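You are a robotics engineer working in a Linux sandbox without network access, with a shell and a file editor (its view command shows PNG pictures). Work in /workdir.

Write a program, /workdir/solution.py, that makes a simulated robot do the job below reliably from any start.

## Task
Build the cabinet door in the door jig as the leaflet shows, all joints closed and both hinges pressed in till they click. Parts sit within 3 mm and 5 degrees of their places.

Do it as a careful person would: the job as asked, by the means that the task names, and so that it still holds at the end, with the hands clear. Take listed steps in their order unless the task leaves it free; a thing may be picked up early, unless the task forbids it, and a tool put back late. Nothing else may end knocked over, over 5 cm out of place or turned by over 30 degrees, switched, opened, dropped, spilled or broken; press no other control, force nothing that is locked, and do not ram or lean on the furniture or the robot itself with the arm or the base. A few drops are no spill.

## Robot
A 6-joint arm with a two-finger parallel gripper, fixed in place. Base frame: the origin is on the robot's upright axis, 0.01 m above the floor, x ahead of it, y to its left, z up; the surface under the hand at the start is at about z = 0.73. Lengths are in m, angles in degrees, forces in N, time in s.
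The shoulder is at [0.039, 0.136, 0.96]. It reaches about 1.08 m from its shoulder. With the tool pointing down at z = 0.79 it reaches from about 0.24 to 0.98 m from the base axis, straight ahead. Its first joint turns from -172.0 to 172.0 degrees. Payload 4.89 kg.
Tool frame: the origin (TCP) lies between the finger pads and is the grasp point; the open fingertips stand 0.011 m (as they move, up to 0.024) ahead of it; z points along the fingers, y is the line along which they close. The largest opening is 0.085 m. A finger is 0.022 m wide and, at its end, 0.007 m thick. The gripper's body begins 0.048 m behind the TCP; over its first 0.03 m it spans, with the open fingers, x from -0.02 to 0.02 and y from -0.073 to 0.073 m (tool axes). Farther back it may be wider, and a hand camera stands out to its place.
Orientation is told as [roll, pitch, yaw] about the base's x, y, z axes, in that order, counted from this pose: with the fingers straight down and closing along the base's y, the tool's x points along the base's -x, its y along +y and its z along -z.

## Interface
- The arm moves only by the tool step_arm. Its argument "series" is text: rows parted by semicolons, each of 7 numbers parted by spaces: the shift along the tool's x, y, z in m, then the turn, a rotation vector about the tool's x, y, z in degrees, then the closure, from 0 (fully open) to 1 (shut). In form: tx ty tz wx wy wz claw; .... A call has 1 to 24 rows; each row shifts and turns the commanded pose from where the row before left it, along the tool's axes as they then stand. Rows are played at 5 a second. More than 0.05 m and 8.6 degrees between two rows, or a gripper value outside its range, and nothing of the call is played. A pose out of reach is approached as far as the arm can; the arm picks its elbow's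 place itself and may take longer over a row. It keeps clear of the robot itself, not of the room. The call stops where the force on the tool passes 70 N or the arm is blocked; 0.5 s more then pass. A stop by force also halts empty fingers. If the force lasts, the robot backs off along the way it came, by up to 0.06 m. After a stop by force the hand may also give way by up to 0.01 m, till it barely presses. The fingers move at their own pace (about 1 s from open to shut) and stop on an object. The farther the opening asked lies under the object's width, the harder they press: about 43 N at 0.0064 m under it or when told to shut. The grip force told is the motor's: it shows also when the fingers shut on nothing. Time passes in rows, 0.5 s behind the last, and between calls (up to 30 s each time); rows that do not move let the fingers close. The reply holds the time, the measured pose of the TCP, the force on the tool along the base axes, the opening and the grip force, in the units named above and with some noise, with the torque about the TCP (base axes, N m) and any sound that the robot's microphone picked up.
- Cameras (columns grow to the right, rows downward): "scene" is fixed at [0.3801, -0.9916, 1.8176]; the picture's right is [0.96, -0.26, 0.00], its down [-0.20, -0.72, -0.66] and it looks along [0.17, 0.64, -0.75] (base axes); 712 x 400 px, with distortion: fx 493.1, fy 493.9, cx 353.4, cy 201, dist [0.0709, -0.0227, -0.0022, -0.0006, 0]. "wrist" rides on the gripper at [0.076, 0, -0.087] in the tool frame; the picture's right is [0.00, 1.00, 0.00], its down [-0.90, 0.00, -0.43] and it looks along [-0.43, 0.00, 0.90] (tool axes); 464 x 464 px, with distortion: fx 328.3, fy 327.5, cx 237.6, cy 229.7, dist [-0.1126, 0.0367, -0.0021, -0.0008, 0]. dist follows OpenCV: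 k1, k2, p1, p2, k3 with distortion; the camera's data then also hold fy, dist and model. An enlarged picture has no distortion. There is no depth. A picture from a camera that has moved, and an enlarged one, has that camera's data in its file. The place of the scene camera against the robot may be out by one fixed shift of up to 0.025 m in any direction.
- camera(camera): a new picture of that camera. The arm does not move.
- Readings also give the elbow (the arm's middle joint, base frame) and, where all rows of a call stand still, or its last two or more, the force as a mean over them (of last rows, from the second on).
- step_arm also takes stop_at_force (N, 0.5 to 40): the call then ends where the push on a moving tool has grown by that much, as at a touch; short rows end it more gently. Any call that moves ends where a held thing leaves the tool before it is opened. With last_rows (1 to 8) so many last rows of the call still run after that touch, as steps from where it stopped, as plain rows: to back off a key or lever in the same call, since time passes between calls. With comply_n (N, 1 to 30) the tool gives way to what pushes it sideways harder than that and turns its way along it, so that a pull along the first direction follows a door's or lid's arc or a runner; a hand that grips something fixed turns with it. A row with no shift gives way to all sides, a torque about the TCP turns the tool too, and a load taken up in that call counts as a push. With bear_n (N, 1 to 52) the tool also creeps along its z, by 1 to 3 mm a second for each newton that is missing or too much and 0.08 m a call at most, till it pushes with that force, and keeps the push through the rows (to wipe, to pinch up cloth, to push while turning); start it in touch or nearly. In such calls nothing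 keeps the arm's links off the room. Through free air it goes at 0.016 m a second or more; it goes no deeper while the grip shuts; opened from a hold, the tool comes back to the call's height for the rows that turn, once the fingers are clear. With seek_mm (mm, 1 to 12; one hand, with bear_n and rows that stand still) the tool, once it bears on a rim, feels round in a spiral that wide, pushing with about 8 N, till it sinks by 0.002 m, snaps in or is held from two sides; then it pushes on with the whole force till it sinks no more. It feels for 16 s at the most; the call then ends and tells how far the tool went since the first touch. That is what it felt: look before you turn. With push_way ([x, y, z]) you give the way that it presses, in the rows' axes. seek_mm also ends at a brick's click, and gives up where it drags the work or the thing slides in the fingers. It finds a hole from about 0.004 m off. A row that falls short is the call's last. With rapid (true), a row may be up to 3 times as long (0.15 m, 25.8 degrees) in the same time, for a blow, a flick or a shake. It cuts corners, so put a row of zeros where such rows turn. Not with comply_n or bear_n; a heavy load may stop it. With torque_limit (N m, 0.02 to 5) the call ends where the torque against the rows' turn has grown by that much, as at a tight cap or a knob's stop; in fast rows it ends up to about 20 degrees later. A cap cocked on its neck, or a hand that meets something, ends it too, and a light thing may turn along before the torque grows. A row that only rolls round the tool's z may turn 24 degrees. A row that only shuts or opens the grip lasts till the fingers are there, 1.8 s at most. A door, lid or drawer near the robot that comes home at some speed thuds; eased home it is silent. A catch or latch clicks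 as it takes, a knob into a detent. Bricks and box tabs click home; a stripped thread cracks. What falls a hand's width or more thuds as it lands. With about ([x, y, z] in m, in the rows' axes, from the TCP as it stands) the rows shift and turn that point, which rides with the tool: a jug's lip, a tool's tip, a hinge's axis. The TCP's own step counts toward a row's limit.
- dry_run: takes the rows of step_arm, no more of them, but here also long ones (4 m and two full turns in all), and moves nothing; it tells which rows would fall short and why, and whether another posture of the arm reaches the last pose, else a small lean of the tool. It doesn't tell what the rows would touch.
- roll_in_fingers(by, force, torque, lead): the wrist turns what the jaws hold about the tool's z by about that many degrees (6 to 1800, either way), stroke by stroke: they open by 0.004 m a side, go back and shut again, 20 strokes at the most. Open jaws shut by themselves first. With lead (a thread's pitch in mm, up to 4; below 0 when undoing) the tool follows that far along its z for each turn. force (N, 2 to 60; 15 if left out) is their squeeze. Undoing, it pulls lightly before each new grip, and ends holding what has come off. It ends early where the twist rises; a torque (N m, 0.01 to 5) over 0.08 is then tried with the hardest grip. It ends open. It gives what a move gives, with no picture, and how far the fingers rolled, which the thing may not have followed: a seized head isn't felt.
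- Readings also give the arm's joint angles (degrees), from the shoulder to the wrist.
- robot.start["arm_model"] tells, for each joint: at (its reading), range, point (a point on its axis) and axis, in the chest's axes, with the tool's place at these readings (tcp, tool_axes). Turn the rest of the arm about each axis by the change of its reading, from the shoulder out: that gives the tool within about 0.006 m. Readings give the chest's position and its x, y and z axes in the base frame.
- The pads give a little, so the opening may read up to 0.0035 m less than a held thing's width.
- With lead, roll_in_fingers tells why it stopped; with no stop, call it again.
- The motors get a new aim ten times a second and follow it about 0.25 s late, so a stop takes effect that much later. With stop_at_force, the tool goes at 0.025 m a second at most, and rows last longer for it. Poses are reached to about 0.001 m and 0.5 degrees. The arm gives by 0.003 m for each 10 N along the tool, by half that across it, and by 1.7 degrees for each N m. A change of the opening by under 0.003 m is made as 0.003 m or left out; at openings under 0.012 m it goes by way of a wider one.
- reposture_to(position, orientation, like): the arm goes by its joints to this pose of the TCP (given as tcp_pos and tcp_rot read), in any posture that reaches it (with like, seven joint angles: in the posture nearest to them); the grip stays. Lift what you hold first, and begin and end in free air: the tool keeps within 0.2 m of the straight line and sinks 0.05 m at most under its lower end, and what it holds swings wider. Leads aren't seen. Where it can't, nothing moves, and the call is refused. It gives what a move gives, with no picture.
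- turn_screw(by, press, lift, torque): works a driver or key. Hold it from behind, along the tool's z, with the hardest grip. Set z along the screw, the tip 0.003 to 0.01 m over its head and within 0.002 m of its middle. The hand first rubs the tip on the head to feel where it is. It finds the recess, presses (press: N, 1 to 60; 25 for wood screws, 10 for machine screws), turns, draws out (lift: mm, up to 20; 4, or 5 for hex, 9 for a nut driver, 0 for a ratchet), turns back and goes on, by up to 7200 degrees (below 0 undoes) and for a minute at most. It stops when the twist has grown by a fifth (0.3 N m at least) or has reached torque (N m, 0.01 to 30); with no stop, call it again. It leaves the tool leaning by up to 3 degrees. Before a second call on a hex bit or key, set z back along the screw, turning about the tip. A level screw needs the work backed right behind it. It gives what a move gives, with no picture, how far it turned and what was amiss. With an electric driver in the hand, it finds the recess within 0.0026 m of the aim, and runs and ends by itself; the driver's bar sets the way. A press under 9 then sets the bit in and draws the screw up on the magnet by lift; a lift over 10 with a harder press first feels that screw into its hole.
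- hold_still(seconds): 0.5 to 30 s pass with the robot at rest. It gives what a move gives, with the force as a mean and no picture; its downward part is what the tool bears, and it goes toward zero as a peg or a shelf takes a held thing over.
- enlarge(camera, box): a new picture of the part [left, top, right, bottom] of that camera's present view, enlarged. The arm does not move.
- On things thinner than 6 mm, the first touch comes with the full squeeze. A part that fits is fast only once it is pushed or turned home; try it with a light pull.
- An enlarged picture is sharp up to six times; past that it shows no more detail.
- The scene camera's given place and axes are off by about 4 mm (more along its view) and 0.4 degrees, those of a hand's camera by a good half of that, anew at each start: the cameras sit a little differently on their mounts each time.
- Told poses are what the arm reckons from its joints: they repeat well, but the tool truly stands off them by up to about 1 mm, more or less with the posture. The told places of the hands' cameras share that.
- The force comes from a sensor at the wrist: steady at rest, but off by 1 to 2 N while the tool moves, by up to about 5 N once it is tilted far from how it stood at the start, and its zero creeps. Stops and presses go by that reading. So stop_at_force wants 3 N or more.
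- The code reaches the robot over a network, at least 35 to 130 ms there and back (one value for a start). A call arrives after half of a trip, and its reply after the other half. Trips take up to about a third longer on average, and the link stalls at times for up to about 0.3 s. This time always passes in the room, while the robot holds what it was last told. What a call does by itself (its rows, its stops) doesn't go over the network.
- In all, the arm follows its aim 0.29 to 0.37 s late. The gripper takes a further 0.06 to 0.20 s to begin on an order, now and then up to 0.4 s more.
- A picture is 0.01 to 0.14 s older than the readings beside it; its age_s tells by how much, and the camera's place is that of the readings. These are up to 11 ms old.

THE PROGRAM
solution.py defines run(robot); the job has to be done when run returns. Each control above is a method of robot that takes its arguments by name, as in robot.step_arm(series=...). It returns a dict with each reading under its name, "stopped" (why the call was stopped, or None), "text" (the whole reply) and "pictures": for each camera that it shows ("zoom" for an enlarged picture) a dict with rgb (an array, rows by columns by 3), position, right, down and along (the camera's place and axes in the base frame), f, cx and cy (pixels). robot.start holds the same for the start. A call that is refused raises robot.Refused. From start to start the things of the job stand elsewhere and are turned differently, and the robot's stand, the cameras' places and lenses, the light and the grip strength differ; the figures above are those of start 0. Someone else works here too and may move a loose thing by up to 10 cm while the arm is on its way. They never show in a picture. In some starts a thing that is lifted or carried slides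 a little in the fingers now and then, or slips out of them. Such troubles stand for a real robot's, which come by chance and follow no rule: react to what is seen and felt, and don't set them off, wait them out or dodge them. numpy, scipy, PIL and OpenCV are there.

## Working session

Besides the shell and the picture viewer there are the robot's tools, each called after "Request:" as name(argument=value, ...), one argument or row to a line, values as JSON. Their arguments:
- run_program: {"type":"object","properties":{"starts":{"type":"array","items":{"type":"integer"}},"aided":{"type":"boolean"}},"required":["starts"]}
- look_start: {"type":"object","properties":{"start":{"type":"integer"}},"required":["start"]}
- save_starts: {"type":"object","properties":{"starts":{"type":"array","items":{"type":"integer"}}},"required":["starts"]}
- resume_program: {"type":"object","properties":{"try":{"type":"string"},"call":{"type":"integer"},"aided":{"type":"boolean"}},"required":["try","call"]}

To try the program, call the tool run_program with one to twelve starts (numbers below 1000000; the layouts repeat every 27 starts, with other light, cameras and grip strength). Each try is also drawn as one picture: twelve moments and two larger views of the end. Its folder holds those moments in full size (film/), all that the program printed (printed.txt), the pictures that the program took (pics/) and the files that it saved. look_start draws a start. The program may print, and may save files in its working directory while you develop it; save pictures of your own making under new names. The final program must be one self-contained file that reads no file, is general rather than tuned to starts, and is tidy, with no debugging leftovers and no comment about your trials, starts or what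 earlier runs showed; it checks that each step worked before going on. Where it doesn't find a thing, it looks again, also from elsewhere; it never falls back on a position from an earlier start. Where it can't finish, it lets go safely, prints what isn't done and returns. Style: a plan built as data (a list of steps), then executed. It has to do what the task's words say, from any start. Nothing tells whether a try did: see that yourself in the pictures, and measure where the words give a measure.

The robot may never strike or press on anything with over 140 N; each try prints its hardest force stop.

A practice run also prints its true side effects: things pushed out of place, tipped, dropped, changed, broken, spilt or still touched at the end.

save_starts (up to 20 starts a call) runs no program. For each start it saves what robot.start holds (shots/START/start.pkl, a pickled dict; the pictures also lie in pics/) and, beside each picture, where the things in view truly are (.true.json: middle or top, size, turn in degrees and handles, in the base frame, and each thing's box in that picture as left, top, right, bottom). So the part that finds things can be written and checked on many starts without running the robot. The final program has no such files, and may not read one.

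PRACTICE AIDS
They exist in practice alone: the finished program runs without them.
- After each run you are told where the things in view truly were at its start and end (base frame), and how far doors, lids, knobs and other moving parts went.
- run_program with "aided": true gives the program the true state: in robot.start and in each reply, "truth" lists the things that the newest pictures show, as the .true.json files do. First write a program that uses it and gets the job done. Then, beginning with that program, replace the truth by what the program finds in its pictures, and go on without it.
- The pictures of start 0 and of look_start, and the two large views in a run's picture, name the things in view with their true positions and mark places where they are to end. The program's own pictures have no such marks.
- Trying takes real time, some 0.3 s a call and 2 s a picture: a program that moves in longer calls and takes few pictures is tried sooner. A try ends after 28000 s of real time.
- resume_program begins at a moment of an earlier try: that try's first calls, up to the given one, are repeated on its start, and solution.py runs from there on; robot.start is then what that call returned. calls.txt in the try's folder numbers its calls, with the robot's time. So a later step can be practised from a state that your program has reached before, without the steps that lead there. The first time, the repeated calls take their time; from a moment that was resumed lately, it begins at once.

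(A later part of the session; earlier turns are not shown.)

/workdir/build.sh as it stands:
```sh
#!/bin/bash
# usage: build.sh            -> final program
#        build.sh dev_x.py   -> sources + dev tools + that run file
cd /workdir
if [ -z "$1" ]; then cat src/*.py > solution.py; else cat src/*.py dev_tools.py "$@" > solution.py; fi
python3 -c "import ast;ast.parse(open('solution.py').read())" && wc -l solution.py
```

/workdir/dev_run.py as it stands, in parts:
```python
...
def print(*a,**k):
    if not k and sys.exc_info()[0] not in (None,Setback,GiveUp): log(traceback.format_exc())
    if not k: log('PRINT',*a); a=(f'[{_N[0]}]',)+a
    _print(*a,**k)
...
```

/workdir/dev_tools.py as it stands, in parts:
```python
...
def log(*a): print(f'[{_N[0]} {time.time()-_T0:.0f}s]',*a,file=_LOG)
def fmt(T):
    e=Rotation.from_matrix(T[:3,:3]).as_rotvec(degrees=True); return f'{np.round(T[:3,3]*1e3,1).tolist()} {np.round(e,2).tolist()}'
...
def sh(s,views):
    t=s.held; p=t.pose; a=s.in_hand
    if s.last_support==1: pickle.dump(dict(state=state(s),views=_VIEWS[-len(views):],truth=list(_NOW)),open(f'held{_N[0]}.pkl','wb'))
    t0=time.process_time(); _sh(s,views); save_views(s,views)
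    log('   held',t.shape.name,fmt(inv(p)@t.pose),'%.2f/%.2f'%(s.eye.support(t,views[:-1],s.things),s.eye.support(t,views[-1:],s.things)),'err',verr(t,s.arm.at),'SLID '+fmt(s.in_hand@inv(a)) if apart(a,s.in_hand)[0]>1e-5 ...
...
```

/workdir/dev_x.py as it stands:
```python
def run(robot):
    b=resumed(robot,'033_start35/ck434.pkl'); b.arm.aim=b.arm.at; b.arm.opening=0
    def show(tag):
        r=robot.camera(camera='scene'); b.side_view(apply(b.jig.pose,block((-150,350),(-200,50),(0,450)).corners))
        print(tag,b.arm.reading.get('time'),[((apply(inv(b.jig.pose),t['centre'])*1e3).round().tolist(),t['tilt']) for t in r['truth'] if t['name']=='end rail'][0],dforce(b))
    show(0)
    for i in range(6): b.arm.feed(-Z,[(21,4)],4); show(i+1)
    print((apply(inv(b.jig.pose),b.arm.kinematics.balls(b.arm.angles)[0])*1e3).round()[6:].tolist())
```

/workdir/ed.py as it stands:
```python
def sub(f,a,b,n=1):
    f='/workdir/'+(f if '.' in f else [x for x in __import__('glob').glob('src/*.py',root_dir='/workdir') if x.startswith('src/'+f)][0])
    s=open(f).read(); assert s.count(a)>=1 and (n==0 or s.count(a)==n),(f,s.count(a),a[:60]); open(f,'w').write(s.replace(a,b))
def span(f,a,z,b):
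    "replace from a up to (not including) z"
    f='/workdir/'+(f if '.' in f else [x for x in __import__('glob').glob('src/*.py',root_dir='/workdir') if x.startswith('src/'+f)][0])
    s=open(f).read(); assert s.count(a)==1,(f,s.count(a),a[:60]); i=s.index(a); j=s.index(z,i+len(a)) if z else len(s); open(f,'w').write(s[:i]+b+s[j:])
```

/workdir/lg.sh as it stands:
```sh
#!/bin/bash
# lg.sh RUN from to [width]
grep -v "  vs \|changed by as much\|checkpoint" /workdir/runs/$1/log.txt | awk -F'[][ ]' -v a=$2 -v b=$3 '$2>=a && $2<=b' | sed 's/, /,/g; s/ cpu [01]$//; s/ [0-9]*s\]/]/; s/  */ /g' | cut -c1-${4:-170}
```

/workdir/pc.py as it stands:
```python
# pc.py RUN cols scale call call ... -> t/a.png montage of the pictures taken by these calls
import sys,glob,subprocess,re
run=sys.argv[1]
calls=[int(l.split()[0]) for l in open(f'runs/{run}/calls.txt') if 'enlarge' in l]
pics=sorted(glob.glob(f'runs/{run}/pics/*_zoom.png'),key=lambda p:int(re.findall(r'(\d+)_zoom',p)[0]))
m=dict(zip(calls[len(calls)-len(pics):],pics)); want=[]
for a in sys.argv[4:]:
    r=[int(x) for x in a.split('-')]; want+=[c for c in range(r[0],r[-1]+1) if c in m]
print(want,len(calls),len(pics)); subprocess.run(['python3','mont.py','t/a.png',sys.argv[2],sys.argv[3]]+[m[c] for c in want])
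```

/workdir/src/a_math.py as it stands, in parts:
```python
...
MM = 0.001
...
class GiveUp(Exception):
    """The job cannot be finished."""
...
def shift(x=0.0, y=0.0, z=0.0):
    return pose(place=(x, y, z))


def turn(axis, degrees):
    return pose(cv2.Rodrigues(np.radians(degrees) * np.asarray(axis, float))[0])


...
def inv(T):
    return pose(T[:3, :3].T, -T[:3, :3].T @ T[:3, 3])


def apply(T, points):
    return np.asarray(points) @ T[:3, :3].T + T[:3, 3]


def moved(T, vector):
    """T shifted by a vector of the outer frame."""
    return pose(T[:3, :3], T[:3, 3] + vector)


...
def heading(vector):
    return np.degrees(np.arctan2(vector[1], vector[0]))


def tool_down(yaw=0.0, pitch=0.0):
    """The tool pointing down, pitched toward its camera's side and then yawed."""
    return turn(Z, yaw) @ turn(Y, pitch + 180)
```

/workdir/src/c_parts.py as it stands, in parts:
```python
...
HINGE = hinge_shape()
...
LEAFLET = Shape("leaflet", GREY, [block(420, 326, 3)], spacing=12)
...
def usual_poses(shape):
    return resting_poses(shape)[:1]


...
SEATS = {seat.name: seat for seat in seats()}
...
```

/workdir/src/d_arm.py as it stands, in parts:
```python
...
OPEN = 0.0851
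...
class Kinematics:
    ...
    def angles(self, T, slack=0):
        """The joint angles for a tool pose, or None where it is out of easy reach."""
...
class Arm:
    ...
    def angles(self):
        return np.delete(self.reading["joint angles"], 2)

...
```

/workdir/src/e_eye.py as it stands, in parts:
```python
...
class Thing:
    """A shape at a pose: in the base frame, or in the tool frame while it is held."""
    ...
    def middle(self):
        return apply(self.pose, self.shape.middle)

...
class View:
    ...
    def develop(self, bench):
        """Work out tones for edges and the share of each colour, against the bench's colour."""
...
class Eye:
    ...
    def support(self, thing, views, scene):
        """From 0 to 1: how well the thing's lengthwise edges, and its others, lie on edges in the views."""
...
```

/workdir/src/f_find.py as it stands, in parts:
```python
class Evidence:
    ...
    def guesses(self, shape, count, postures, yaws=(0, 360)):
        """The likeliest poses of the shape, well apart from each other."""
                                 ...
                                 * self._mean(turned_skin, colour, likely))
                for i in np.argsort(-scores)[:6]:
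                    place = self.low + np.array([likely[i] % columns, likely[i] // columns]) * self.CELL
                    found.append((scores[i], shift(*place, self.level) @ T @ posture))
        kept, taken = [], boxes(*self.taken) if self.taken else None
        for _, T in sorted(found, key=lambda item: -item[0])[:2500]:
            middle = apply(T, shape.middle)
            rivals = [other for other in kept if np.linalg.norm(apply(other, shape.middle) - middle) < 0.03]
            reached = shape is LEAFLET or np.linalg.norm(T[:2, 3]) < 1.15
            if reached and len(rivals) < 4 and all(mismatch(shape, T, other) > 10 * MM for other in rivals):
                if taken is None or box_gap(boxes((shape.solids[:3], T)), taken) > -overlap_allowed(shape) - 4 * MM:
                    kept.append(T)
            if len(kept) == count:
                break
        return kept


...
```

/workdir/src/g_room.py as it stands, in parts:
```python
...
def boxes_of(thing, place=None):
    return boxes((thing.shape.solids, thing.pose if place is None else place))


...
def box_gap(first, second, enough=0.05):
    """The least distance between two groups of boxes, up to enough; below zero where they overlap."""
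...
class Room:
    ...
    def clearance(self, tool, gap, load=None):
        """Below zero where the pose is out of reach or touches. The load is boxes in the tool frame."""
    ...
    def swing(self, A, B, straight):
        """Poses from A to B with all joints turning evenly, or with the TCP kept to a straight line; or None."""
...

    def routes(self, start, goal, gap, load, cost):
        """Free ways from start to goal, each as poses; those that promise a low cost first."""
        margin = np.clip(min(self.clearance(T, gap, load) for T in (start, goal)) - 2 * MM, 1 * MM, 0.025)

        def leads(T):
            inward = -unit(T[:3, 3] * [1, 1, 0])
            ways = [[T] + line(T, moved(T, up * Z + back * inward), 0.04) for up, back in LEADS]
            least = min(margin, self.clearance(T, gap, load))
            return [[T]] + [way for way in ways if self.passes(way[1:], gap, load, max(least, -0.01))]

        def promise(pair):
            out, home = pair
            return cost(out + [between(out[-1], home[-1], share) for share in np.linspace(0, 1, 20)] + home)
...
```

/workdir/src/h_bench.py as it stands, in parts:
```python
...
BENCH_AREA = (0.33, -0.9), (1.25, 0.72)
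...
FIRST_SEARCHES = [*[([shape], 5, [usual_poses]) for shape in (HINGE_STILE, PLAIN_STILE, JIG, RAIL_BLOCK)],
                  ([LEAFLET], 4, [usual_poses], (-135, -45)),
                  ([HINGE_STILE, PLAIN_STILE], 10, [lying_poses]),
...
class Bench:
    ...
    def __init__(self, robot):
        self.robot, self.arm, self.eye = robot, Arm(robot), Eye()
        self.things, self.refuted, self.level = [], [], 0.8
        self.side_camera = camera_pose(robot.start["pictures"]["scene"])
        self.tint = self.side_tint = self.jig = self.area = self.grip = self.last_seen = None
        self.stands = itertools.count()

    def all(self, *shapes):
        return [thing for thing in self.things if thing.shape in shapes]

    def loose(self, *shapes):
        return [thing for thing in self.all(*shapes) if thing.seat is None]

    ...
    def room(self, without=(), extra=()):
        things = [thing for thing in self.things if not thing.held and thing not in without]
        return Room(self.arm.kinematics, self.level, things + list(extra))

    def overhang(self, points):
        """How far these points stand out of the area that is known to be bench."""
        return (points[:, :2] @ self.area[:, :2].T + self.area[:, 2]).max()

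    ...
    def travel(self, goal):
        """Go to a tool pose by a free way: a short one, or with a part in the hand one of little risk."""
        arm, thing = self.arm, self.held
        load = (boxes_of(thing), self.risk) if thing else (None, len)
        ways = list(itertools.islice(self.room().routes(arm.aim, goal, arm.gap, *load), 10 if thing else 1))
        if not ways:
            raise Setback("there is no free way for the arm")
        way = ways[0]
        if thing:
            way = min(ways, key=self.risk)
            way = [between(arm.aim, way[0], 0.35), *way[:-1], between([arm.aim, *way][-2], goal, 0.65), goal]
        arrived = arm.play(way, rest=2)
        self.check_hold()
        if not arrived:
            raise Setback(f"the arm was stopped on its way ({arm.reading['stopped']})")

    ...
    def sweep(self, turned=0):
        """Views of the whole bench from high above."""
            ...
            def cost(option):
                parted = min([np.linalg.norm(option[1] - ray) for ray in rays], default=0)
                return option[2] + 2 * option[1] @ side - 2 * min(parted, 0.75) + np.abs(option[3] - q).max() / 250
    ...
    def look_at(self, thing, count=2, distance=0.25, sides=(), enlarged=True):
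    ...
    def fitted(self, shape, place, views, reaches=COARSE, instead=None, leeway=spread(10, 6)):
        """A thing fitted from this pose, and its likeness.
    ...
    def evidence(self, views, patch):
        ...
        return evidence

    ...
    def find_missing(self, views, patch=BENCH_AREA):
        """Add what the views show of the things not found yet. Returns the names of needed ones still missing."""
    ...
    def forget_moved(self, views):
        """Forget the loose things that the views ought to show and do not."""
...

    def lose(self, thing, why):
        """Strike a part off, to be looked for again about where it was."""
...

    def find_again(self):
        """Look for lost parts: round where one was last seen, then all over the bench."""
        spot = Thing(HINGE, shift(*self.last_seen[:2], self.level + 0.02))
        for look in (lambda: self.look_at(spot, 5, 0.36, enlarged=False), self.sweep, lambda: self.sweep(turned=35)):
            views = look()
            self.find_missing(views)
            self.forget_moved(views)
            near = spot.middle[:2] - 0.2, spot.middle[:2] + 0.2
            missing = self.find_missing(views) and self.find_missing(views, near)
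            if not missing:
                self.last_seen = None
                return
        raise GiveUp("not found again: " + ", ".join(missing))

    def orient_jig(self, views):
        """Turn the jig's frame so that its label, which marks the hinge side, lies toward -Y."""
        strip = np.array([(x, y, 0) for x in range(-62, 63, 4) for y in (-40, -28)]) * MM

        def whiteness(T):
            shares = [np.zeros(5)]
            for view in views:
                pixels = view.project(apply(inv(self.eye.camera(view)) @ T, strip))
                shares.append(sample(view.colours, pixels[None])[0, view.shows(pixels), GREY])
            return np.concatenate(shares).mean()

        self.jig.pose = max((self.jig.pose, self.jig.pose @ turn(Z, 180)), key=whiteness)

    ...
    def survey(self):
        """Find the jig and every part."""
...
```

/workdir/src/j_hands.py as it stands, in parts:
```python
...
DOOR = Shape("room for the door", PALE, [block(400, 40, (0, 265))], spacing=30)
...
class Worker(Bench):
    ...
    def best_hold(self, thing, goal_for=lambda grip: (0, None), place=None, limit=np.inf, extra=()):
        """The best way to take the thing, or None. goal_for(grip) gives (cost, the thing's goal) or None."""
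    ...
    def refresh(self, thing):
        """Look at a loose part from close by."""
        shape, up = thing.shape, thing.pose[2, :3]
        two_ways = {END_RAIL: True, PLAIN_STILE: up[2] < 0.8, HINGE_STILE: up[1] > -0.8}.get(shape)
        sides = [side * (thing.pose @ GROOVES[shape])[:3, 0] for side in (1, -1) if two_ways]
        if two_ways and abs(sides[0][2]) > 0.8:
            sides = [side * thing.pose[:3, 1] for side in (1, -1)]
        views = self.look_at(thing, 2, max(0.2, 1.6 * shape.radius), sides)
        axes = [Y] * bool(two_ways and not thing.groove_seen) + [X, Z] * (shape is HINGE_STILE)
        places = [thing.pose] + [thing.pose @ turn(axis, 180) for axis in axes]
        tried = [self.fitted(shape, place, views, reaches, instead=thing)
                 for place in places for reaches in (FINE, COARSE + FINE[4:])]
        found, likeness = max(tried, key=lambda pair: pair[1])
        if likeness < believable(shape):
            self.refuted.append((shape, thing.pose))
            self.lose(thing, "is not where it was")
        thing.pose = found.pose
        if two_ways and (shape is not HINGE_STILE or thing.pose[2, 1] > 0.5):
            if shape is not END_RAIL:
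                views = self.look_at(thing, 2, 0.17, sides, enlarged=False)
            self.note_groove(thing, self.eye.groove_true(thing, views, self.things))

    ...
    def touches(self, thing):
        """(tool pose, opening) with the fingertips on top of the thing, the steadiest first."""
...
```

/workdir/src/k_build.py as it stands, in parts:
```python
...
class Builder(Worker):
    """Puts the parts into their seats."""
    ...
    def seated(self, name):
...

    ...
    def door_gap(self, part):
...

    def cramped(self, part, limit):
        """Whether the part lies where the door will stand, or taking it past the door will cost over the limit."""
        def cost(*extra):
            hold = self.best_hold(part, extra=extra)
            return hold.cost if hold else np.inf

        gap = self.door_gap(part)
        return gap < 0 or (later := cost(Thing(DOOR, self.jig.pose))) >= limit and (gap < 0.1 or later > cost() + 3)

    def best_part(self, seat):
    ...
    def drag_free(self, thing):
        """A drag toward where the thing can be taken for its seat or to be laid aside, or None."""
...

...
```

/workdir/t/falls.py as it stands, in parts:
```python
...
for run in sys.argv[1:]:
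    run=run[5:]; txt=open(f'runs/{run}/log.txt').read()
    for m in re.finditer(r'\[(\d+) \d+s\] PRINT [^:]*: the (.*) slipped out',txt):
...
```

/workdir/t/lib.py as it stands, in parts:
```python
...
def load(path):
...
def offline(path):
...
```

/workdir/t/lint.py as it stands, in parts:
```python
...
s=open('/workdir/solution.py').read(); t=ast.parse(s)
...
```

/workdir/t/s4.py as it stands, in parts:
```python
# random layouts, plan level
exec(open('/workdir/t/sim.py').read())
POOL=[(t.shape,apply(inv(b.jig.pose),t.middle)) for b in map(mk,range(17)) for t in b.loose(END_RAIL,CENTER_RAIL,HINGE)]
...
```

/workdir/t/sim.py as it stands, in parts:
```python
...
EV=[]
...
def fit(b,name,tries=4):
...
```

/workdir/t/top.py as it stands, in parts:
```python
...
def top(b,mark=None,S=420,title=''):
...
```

```bash
cd /workdir && cat > /tmp/e.py <<'E'
from ed import *
sub('h','''        self.things, self.refuted, self.level = [], [], 0.8
''','''        self.things, self.refuted, self.false_leads, self.level = [], [], 0, 0.8
''')
span('h','''    def find_again(self):''','''    def orient_jig''','''    def find_again(self):
        """Look for lost parts: round where one was last seen, unless that keeps misleading, then all over."""
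        spot = Thing(HINGE, shift(*self.last_seen[:2], self.level + 0.02))
        near = spot.middle[:2] - 0.2, spot.middle[:2] + 0.2
        looks = [lambda: self.look_at(spot, 5, 0.36, enlarged=False), self.sweep, lambda: self.sweep(turned=35)]
        for look in looks[max(0, self.false_leads - 1) % len(looks):]:
            views = look()
            self.find_missing(views)
            self.forget_moved(views)
            missing = self.find_missing(views) and self.find_missing(views, near)
            if not missing:
                self.last_seen = None
                return
        raise GiveUp("not found again: " + ", ".join(missing))

''')
sub('j','''            self.refuted.append((shape, thing.pose))
            self.lose(thing, "is not where it was")
        thing.pose = found.pose
''','''            self.refuted.append((shape, thing.pose))
            self.false_leads += 1
            self.lose(thing, "is not where it was")
        thing.pose, self.false_leads = found.pose, 0
''')
E
PYTHONPATH=. python3 /tmp/e.py; grep -n -A3 'raise GiveUp("not found again' src/h_bench.py; ./lg.sh 043_start97 55 135 170 | grep -v "hardest\|true \|door \[\|feed\|groove" | head -20; cat t/top.py | head -12; python3 pc.py 043_start97 3 0.8 $(sed -n '94,104p' runs/043_start97/calls.txt | grep enlarge | cut -d' ' -f1 | head -3)
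```

```text
316:        raise GiveUp("not found again: " + ", ".join(missing))
317-
318-    def orient_jig(self, views):
319-        """Turn the jig's frame so that its label, which marks the hinge side, lies toward -Y."""
[56] survey None [1.0,-2.4,-4.2] [0.02,-0.27,-0.04] 0.7422 [762.7,-4.1,754.1] [-0.01,-0.0,-89.91] side [-6.6,-0.2,-5.1] [-0.02,-0.25,-0.25] cpu 75
[56] STEP fit the plain stile t=110
[56] next_move center rail seat=None cost 0.0 grip [0.0,-17.1,-16.3] [-35.18,-35.18,-84.92] open 58 rock 0
[62] refresh center rail [742.6,2.0,763.5] [-65.72,-74.34,74.27] [-0.4,-1.0,-0.5]
[62] next_move center rail seat=None cost 0.0 grip [0.0,-17.1,-16.3] [-35.18,-35.18,-84.92] open 58 rock 0
[68] take gap 40.1/40.0
[72] held center rail [0.0,-0.6,-0.8] [0.35,-0.04,-0.0] 0.80/0.88 err [0.1,-0.7,-0.3] 
[76] put_down [695.0,520.0,751.7] [-69.33,69.21,-69.21] cpu 3
[76] next_move cup hinge seat=None cost 4.2 grip [0.0,-14.8,26.0] [110.4,110.4,-29.58] open 36 rock 0 cpu 4
[83] refresh cup hinge [890.9,296.0,758.3] [12.97,12.29,86.88] [-0.3,-1.0,-1.2]
[83] next_move cup hinge seat=None cost 4.2 grip [0.0,-14.8,26.0] [110.4,110.4,-29.58] open 36 rock 0 cpu 3
[85] PRINT fit the plain stile: the cup hinge is not seen under the fingers
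[86] next_move cup hinge seat=None cost 4.9 grip [0.0,-14.8,26.0] [110.4,-110.4,29.58] open 36 rock 0 cpu 4
[93] PRINT fit the plain stile: the cup hinge is not where it was
[104] find_missing [] [('cup hinge',[0.4,-1.0,-0.9])] cpu 6
[104] find_missing [] [('cup hinge',[0.4,-1.0,-0.9])]
[104] next_move cup hinge seat=None cost 4.2 grip [0.0,-14.8,26.0] [110.4,110.4,-29.58] open 36 rock 0 cpu 4
[110] refresh cup hinge [844.0,222.1,758.0] [16.47,-3.11,-24.91] [0.5,-0.3,-1.6]
[110] next_move cup hinge seat=None cost 4.2 grip [0.0,-14.8,26.0] [110.4,110.4,-29.58] open 36 rock 0 cpu 4
[117] take gap 18.0/17.5
from PIL import ImageDraw
def top(b,mark=None,S=420,title=''):
    im=Image.new('RGB',(int(1.5*S),int(.85*S)),'white'); d=ImageDraw.Draw(im)
    px=lambda P:[(float((0.7-p[1])*S),float((1.2-p[0])*S)) for p in P]
    for r in (0.98,): d.line(px([(r*np.cos(a),r*np.sin(a)) for a in np.linspace(-1,1,50)]),fill='pink')
    for t in sorted(b.things,key=lambda t:t.middle[2]):
        for so in t.shape.solids:
            P=apply(t.place(b.arm.at),so.corners)[:,:2]; P=P[ConvexHull(P).vertices]
            d.polygon(px(P),fill='red' if t is mark else ['wheat','gold','green','grey'][t.shape.colour],outline='black' if t is not mark else 'red')
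    d.text((5,5),title,fill='black'); return im
[96, 98, 100] 535 535
```

View /workdir/t/a.png

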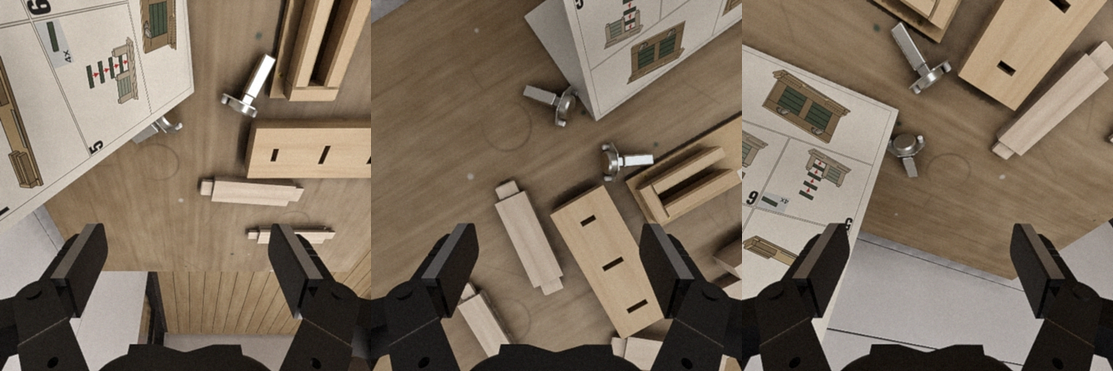

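```bash
cd /workdir && grep -n -A6 "^LEAFLET" src/c_parts.py; grep -n -A3 "def tool_down" src/a_math.py; cat > /tmp/a.py <<'E'
exec(open('/workdir/t/r1.py').read()); exec(open('t/top.py').read())
for ck in ('rec104','ck729'):
    b=offline(f'043_start97/{ck}.pkl')
    if ck=='ck729': b.things.append(t)
    t=near(b,HINGE,(.97,.26)); L,=b.all(LEAFLET); print(t.middle,fmt(t.pose),'gap to leaflet',box_gap(boxes_of(t),boxes_of(L)),b.overhang(t.middle[None]))
    T=list(b.touches(t)); room=b.room([t]); r2=b.room([t,L])
    print(len(T),'reach',sum(b.arm.kinematics.angles(x) is not None for x,g in T),sorted([round(room.clearance(x,g)*1e3) for x,g in T])[-6:],sorted([round(r2.clearance(x,g)*1e3) for x,g in T])[-6:])
    print(b.best_hold(t),b.drag_free(t),b.cramped(t,3),b.cramped(t,6))
top(b,t).save('t/a.png')
E
python3 /tmp/a.py
```

```text
67:LEAFLET = Shape("leaflet", GREY, [block(420, 326, 3)], spacing=12)
68-
69-
70-def laid(shape, rotation, lift=0.0):
71-    """The pose with this rotation in which the shape's lowest point is at the height lift."""
72-    return shift(z=lift - apply(rotation, shape.corners)[:, 2].min()) @ rotation
73-
97:def tool_down(yaw=0.0, pitch=0.0):
98-    """The tool pointing down, pitched toward its camera's side and then yawed."""
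99-    return turn(Z, yaw) @ turn(Y, pitch + 180)
100-
[0.972 0.257 0.752] [952.6, 242.0, 758.6] [7.76, 18.56, 126.31] gap to leaflet 0.025394648806609757 0.01730234184697388
140 reach 42 [27, 27, 27, 28, 28, 29] [36, 36, 36, 36, 36, 36]
None Drag(tool=array([[ 0.495, -0.797,  0.347,  0.953],
       [-0.653, -0.604, -0.457,  0.26 ],
       [ 0.574,  0.   , -0.819,  0.803],
       [ 0.   ,  0.   ,  0.   ,  1.   ]]), gap=0, vector=array([0.005, 0.036, 0.   ])) False False
[0.972 0.257 0.752] [952.6, 242.0, 758.6] [7.76, 18.56, 126.31] gap to leaflet 0.025394648806609757 0.01730234184697388
140 reach 42 [-16, -16, -15, -15, -13, -13] [-15, -15, -15, -15, -13, -13]
None None False False
```

```bash
cd /workdir && cat > /tmp/e.py <<'E'
from ed import *
sub('k','''        gap = self.door_gap(part)
        return gap < 0 or (later := cost(Thing(DOOR, self.jig.pose))) >= limit and (gap < 0.1 or later > cost() + 3)
''','''        gap, later = self.door_gap(part), cost(Thing(DOOR, self.jig.pose))
        shut_in = later == np.inf and apply(inv(self.jig.pose), part.middle)[1] > 0
        return gap < 0 or shut_in or later >= limit and (gap < 0.1 or later > cost() + 3)
''')
E
PYTHONPATH=. python3 /tmp/e.py; cat t/sim.py; ls t/state*
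```

```text
# plan-level simulation: no vision, no physics
exec(open('/workdir/t/lib.py').read())
EV=[]
def _play(a,poses,rest=0,**k):
    a.aim=poses[-1]; a.track=list(poses); return True
Arm.aim=np.eye(4); Arm.opening=OPEN; Arm.play=_play; Arm.at=property(lambda a:a.aim); Arm.gap=property(lambda a:a.opening or getattr(a,'w',0))
Arm.angles=property(lambda a:a.kinematics.angles(a.aim,20))
def _refresh(s,t): 
    st=s.stands_for(t,2,max(0.2,1.6*t.shape.radius))
    if len(st)<2: EV.append('FEWSTANDS')
    for T in st: s.travel(T)
Builder.refresh=_refresh
def _grasp(s,t,h):
    t.pose=t.pose@h.twin; s.arm.opening=h.opening; s.travel(h.start); s.arm.aim=t.pose@h.rock@h.grip.tool; s.arm.opening=0; s.arm.w=h.grip.width
    s.grip,s.taken_from=h.grip,t.pose; t.pose,t.held=inv(h.grip.tool),True; EV.append('%s %.0f'%(t.shape.name[:1]+t.shape.name.split()[-1][0],h.cost))
Builder.grasp=_grasp
Builder.sight_held=lambda *a:None; Builder.side_view=lambda *a:None
def _feed(a,way,legs,force): a.aim=moved(a.aim,way*min(16 if force==5 else 1e9,sum(l for l,_ in legs))*MM); return False
Arm.feed=_feed
def _put(s,p,f=Builder.put_down): f(s,p); EV.append('aside')
Builder.put_down=_put
def _drag(s,t,d):
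    s.arm.opening=d.gap; s.arm.w=0; s.travel(moved(d.tool,0.04*Z)); t.pose=moved(t.pose,d.vector); s.arm.aim=moved(s.arm.aim,d.vector)
    if t.shape is HINGE and abs(t.pose[2,0])>.5: t.pose=shift(*t.pose[:2,3],s.level)@turn(Z,heading(t.pose[:3,1])-heading(resting_poses(HINGE)[2][:3,1]))@resting_poses(HINGE)[2]
    EV.append('drag%.0f'%(np.linalg.norm(d.vector)*1e3))
Builder.drag=_drag
def _join(s,seat,n):
    c=s.coast(seat,inv(s.held.pose),s.grip.width,s.room()) or 0
    s.arm.aim=moved(s.jig.pose@seat.pose,c*MM*Z)@inv(s.held.pose); return True
Builder.lower=Builder.press=_join
Builder.inspect=lambda s,t:setattr(s,'target',None)
_la=Builder.look_at
Builder.snap=lambda s,*a:[]
Eye.fit=lambda *a,**k:None; Eye.likeness=lambda *a:1
_tr=Builder.travel; HI={}
def _travel(s,g):
    t=s.held; a=s.arm.aim; t0=time.time(); _tr(s,g)
    if t:
        P=np.array([apply(T,t.middle) for T in s.arm.track]); HI.setdefault(t.shape.name,[]).append((round((P[:,2].max()-s.level)*100),len(P),round(s.overhang(P)*100),round(time.time()-t0)))
Builder.travel=_travel
def fit(b,name,tries=4):
    for i in range(tries):
        try: b.install(name); return True
        except Setback as e:
            EV.append('!'+str(e))
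            if b.last_seen is not None or 'anew' not in str(e): return False
    return False
_mk=mk
def mk(a):
    b=_mk(a); corners=np.vstack([t.corners for t in b.things]+[b.jig.middle+WORK_SPACE.corners])
    b.area=ConvexHull(corners[corners[:,2]<b.level+0.03,:2]).equations; b.arm.opening=OPEN; return b
t/state0.pkl
t/state1.pkl
t/state10.pkl
t/state11.pkl
t/state12.pkl
t/state13.pkl
t/state14.pkl
t/state15.pkl
t/state16.pkl
t/state2.pkl
t/state3.pkl
t/state4.pkl
t/state5.pkl
t/state6.pkl
t/state7.pkl
t/state8.pkl
t/state9.pkl
```

```bash
cd /workdir && cat > t/s5.py <<'E'
# someone moves a part just before its step: s5.py STEPTITLE n RUN..
exec(open('/workdir/t/sim.py').read()); exec(open('t/top.py').read())
name,N=sys.argv[1],int(sys.argv[2]); rng=np.random.default_rng(1); ok=tot=0; ims=[]
for run in sys.argv[3:]:
    run=run[5:]; m=re.search(r'checkpoint (\d+) fit the '+name,open(f'runs/{run}/log.txt').read())
    for k in range(N):
        b=offline(f'{run}/ck{m[1]}.pkl'); b.arm.opening=OPEN; b.arm.aim=moved(tool_down(),(0.42,0.15,1.15)); sh=SEATS[name].shape
        L=b.loose(sh); t=L[k%len(L)]
        for _ in range(100):
            a=rng.uniform(0,7); v=rng.uniform(.05,.1)*np.array([np.cos(a),np.sin(a),0]); P=moved(shift(*t.middle)@turn(Z,rng.uniform(-40,40))@shift(*-t.middle)@t.pose,v)
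            if box_gap(boxes_of(t,P),b.room([t]).things)>.005 and (np.abs(apply(inv(b.all(LEAFLET)[0].pose),t.middle+v)[:2])>(.21,.16)).any(): break
        else: continue
        t.pose=P; EV.clear(); t0=time.time(); im=top(b,t,300,run+' %d'%k)
        names=[n for n,s in SEATS.items() if s.shape is sh and not b.seated(n)]
        r=all(fit(b,n) for n in names); ok+=r; tot+=1
        if not r: print(run,k,apply(P,sh.middle).round(2),' '.join(EV)[:110],'%.0fs'%(time.time()-t0),flush=True); ims.append(im); pickle.dump((f'{run}/ck{m[1]}.pkl',L.index(t),P),open(f't/bad_{run}_{k}.pkl','wb'))
print(ok,'of',tot)
E
(timeout 560 python3 t/s5.py "right hinge" 6 runs/042_start8* & timeout 560 python3 t/s5.py "right hinge" 6 runs/042_start9* runs/043_start12*; wait)
```

```text
042_start85 5 [0.67 0.26 0.74] ch 0 !there is no free way for the arm 18s
042_start89 0 [0.64 0.07 0.76] ch 0 !there is no free way for the arm 74s
52 of 54Traceback (most recent call last):
  File "/workdir/t/s5.py", line 11, in <module>
    if box_gap(boxes_of(t,P),b.room([t]).things)>.005 and (np.abs(apply(inv(b.all(LEAFLET)[0].pose),t.middle+v)[:2])>(.21,.16)).any(): break
                                                                            ~~~~~~~~~~~~~~^^^
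IndexError: list index out of range
```

```bash
cd /workdir && for r in runs/04[0-3]_*; do grep -q "vs door leaflet" $r/log.txt || python3 -c "
import pickle,sys,glob
st=pickle.load(open(sorted(glob.glob('$r/ck*.pkl'))[0],'rb'))
if not any(t[0]=='leaflet' for t in st['things']): print('no leaflet','$r')"; done; cat > /tmp/a.py <<'E'
exec(open('/workdir/t/sim.py').read())
for f in ('042_start85_5','042_start89_0'):
    ck,i,P=pickle.load(open(f't/bad_{f}.pkl','rb')); b=offline(ck); b.arm.opening=OPEN; b.arm.aim=moved(tool_down(),(0.42,0.15,1.15)); b.loose(HINGE)[i].pose=P
    G=[]; tr=Builder.travel
    def trav(s,g,tr=tr): G.append((s.arm.aim,g)); tr(s,g)
    Builder.travel=trav
    print(fit(b,'right hinge') and fit(b,'left hinge'),b.target.name); Builder.travel=tr
    room=b.room()
    for T in G[-1]: print(b.arm.kinematics.angles(T,5).round(),room.clearance(T,b.arm.gap,boxes_of(b.held)).round(4),apply(inv(b.jig.pose),T[:3,3]))
    print(b.arm.kinematics.low,b.arm.kinematics.high)
E
python3 /tmp/a.py
```

```text
no leaflet runs/042_start92
False left hingeTraceback (most recent call last):
  File "/tmp/a.py", line 9, in <module>
    for T in G[-1]: print(b.arm.kinematics.angles(T,5).round(),room.clearance(T,b.arm.gap,boxes_of(b.held)).round(4),apply(inv(b.jig.pose),T[:3,3]))
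                                                                                          ~~~~~~~~^^^^^^^^
  File "solution.py", line 1013, in boxes_of
    return boxes((thing.shape.solids, thing.pose if place is None else place))
                  ^^^^^^^^^^^
AttributeError: 'NoneType' object has no attribute 'shape'
```

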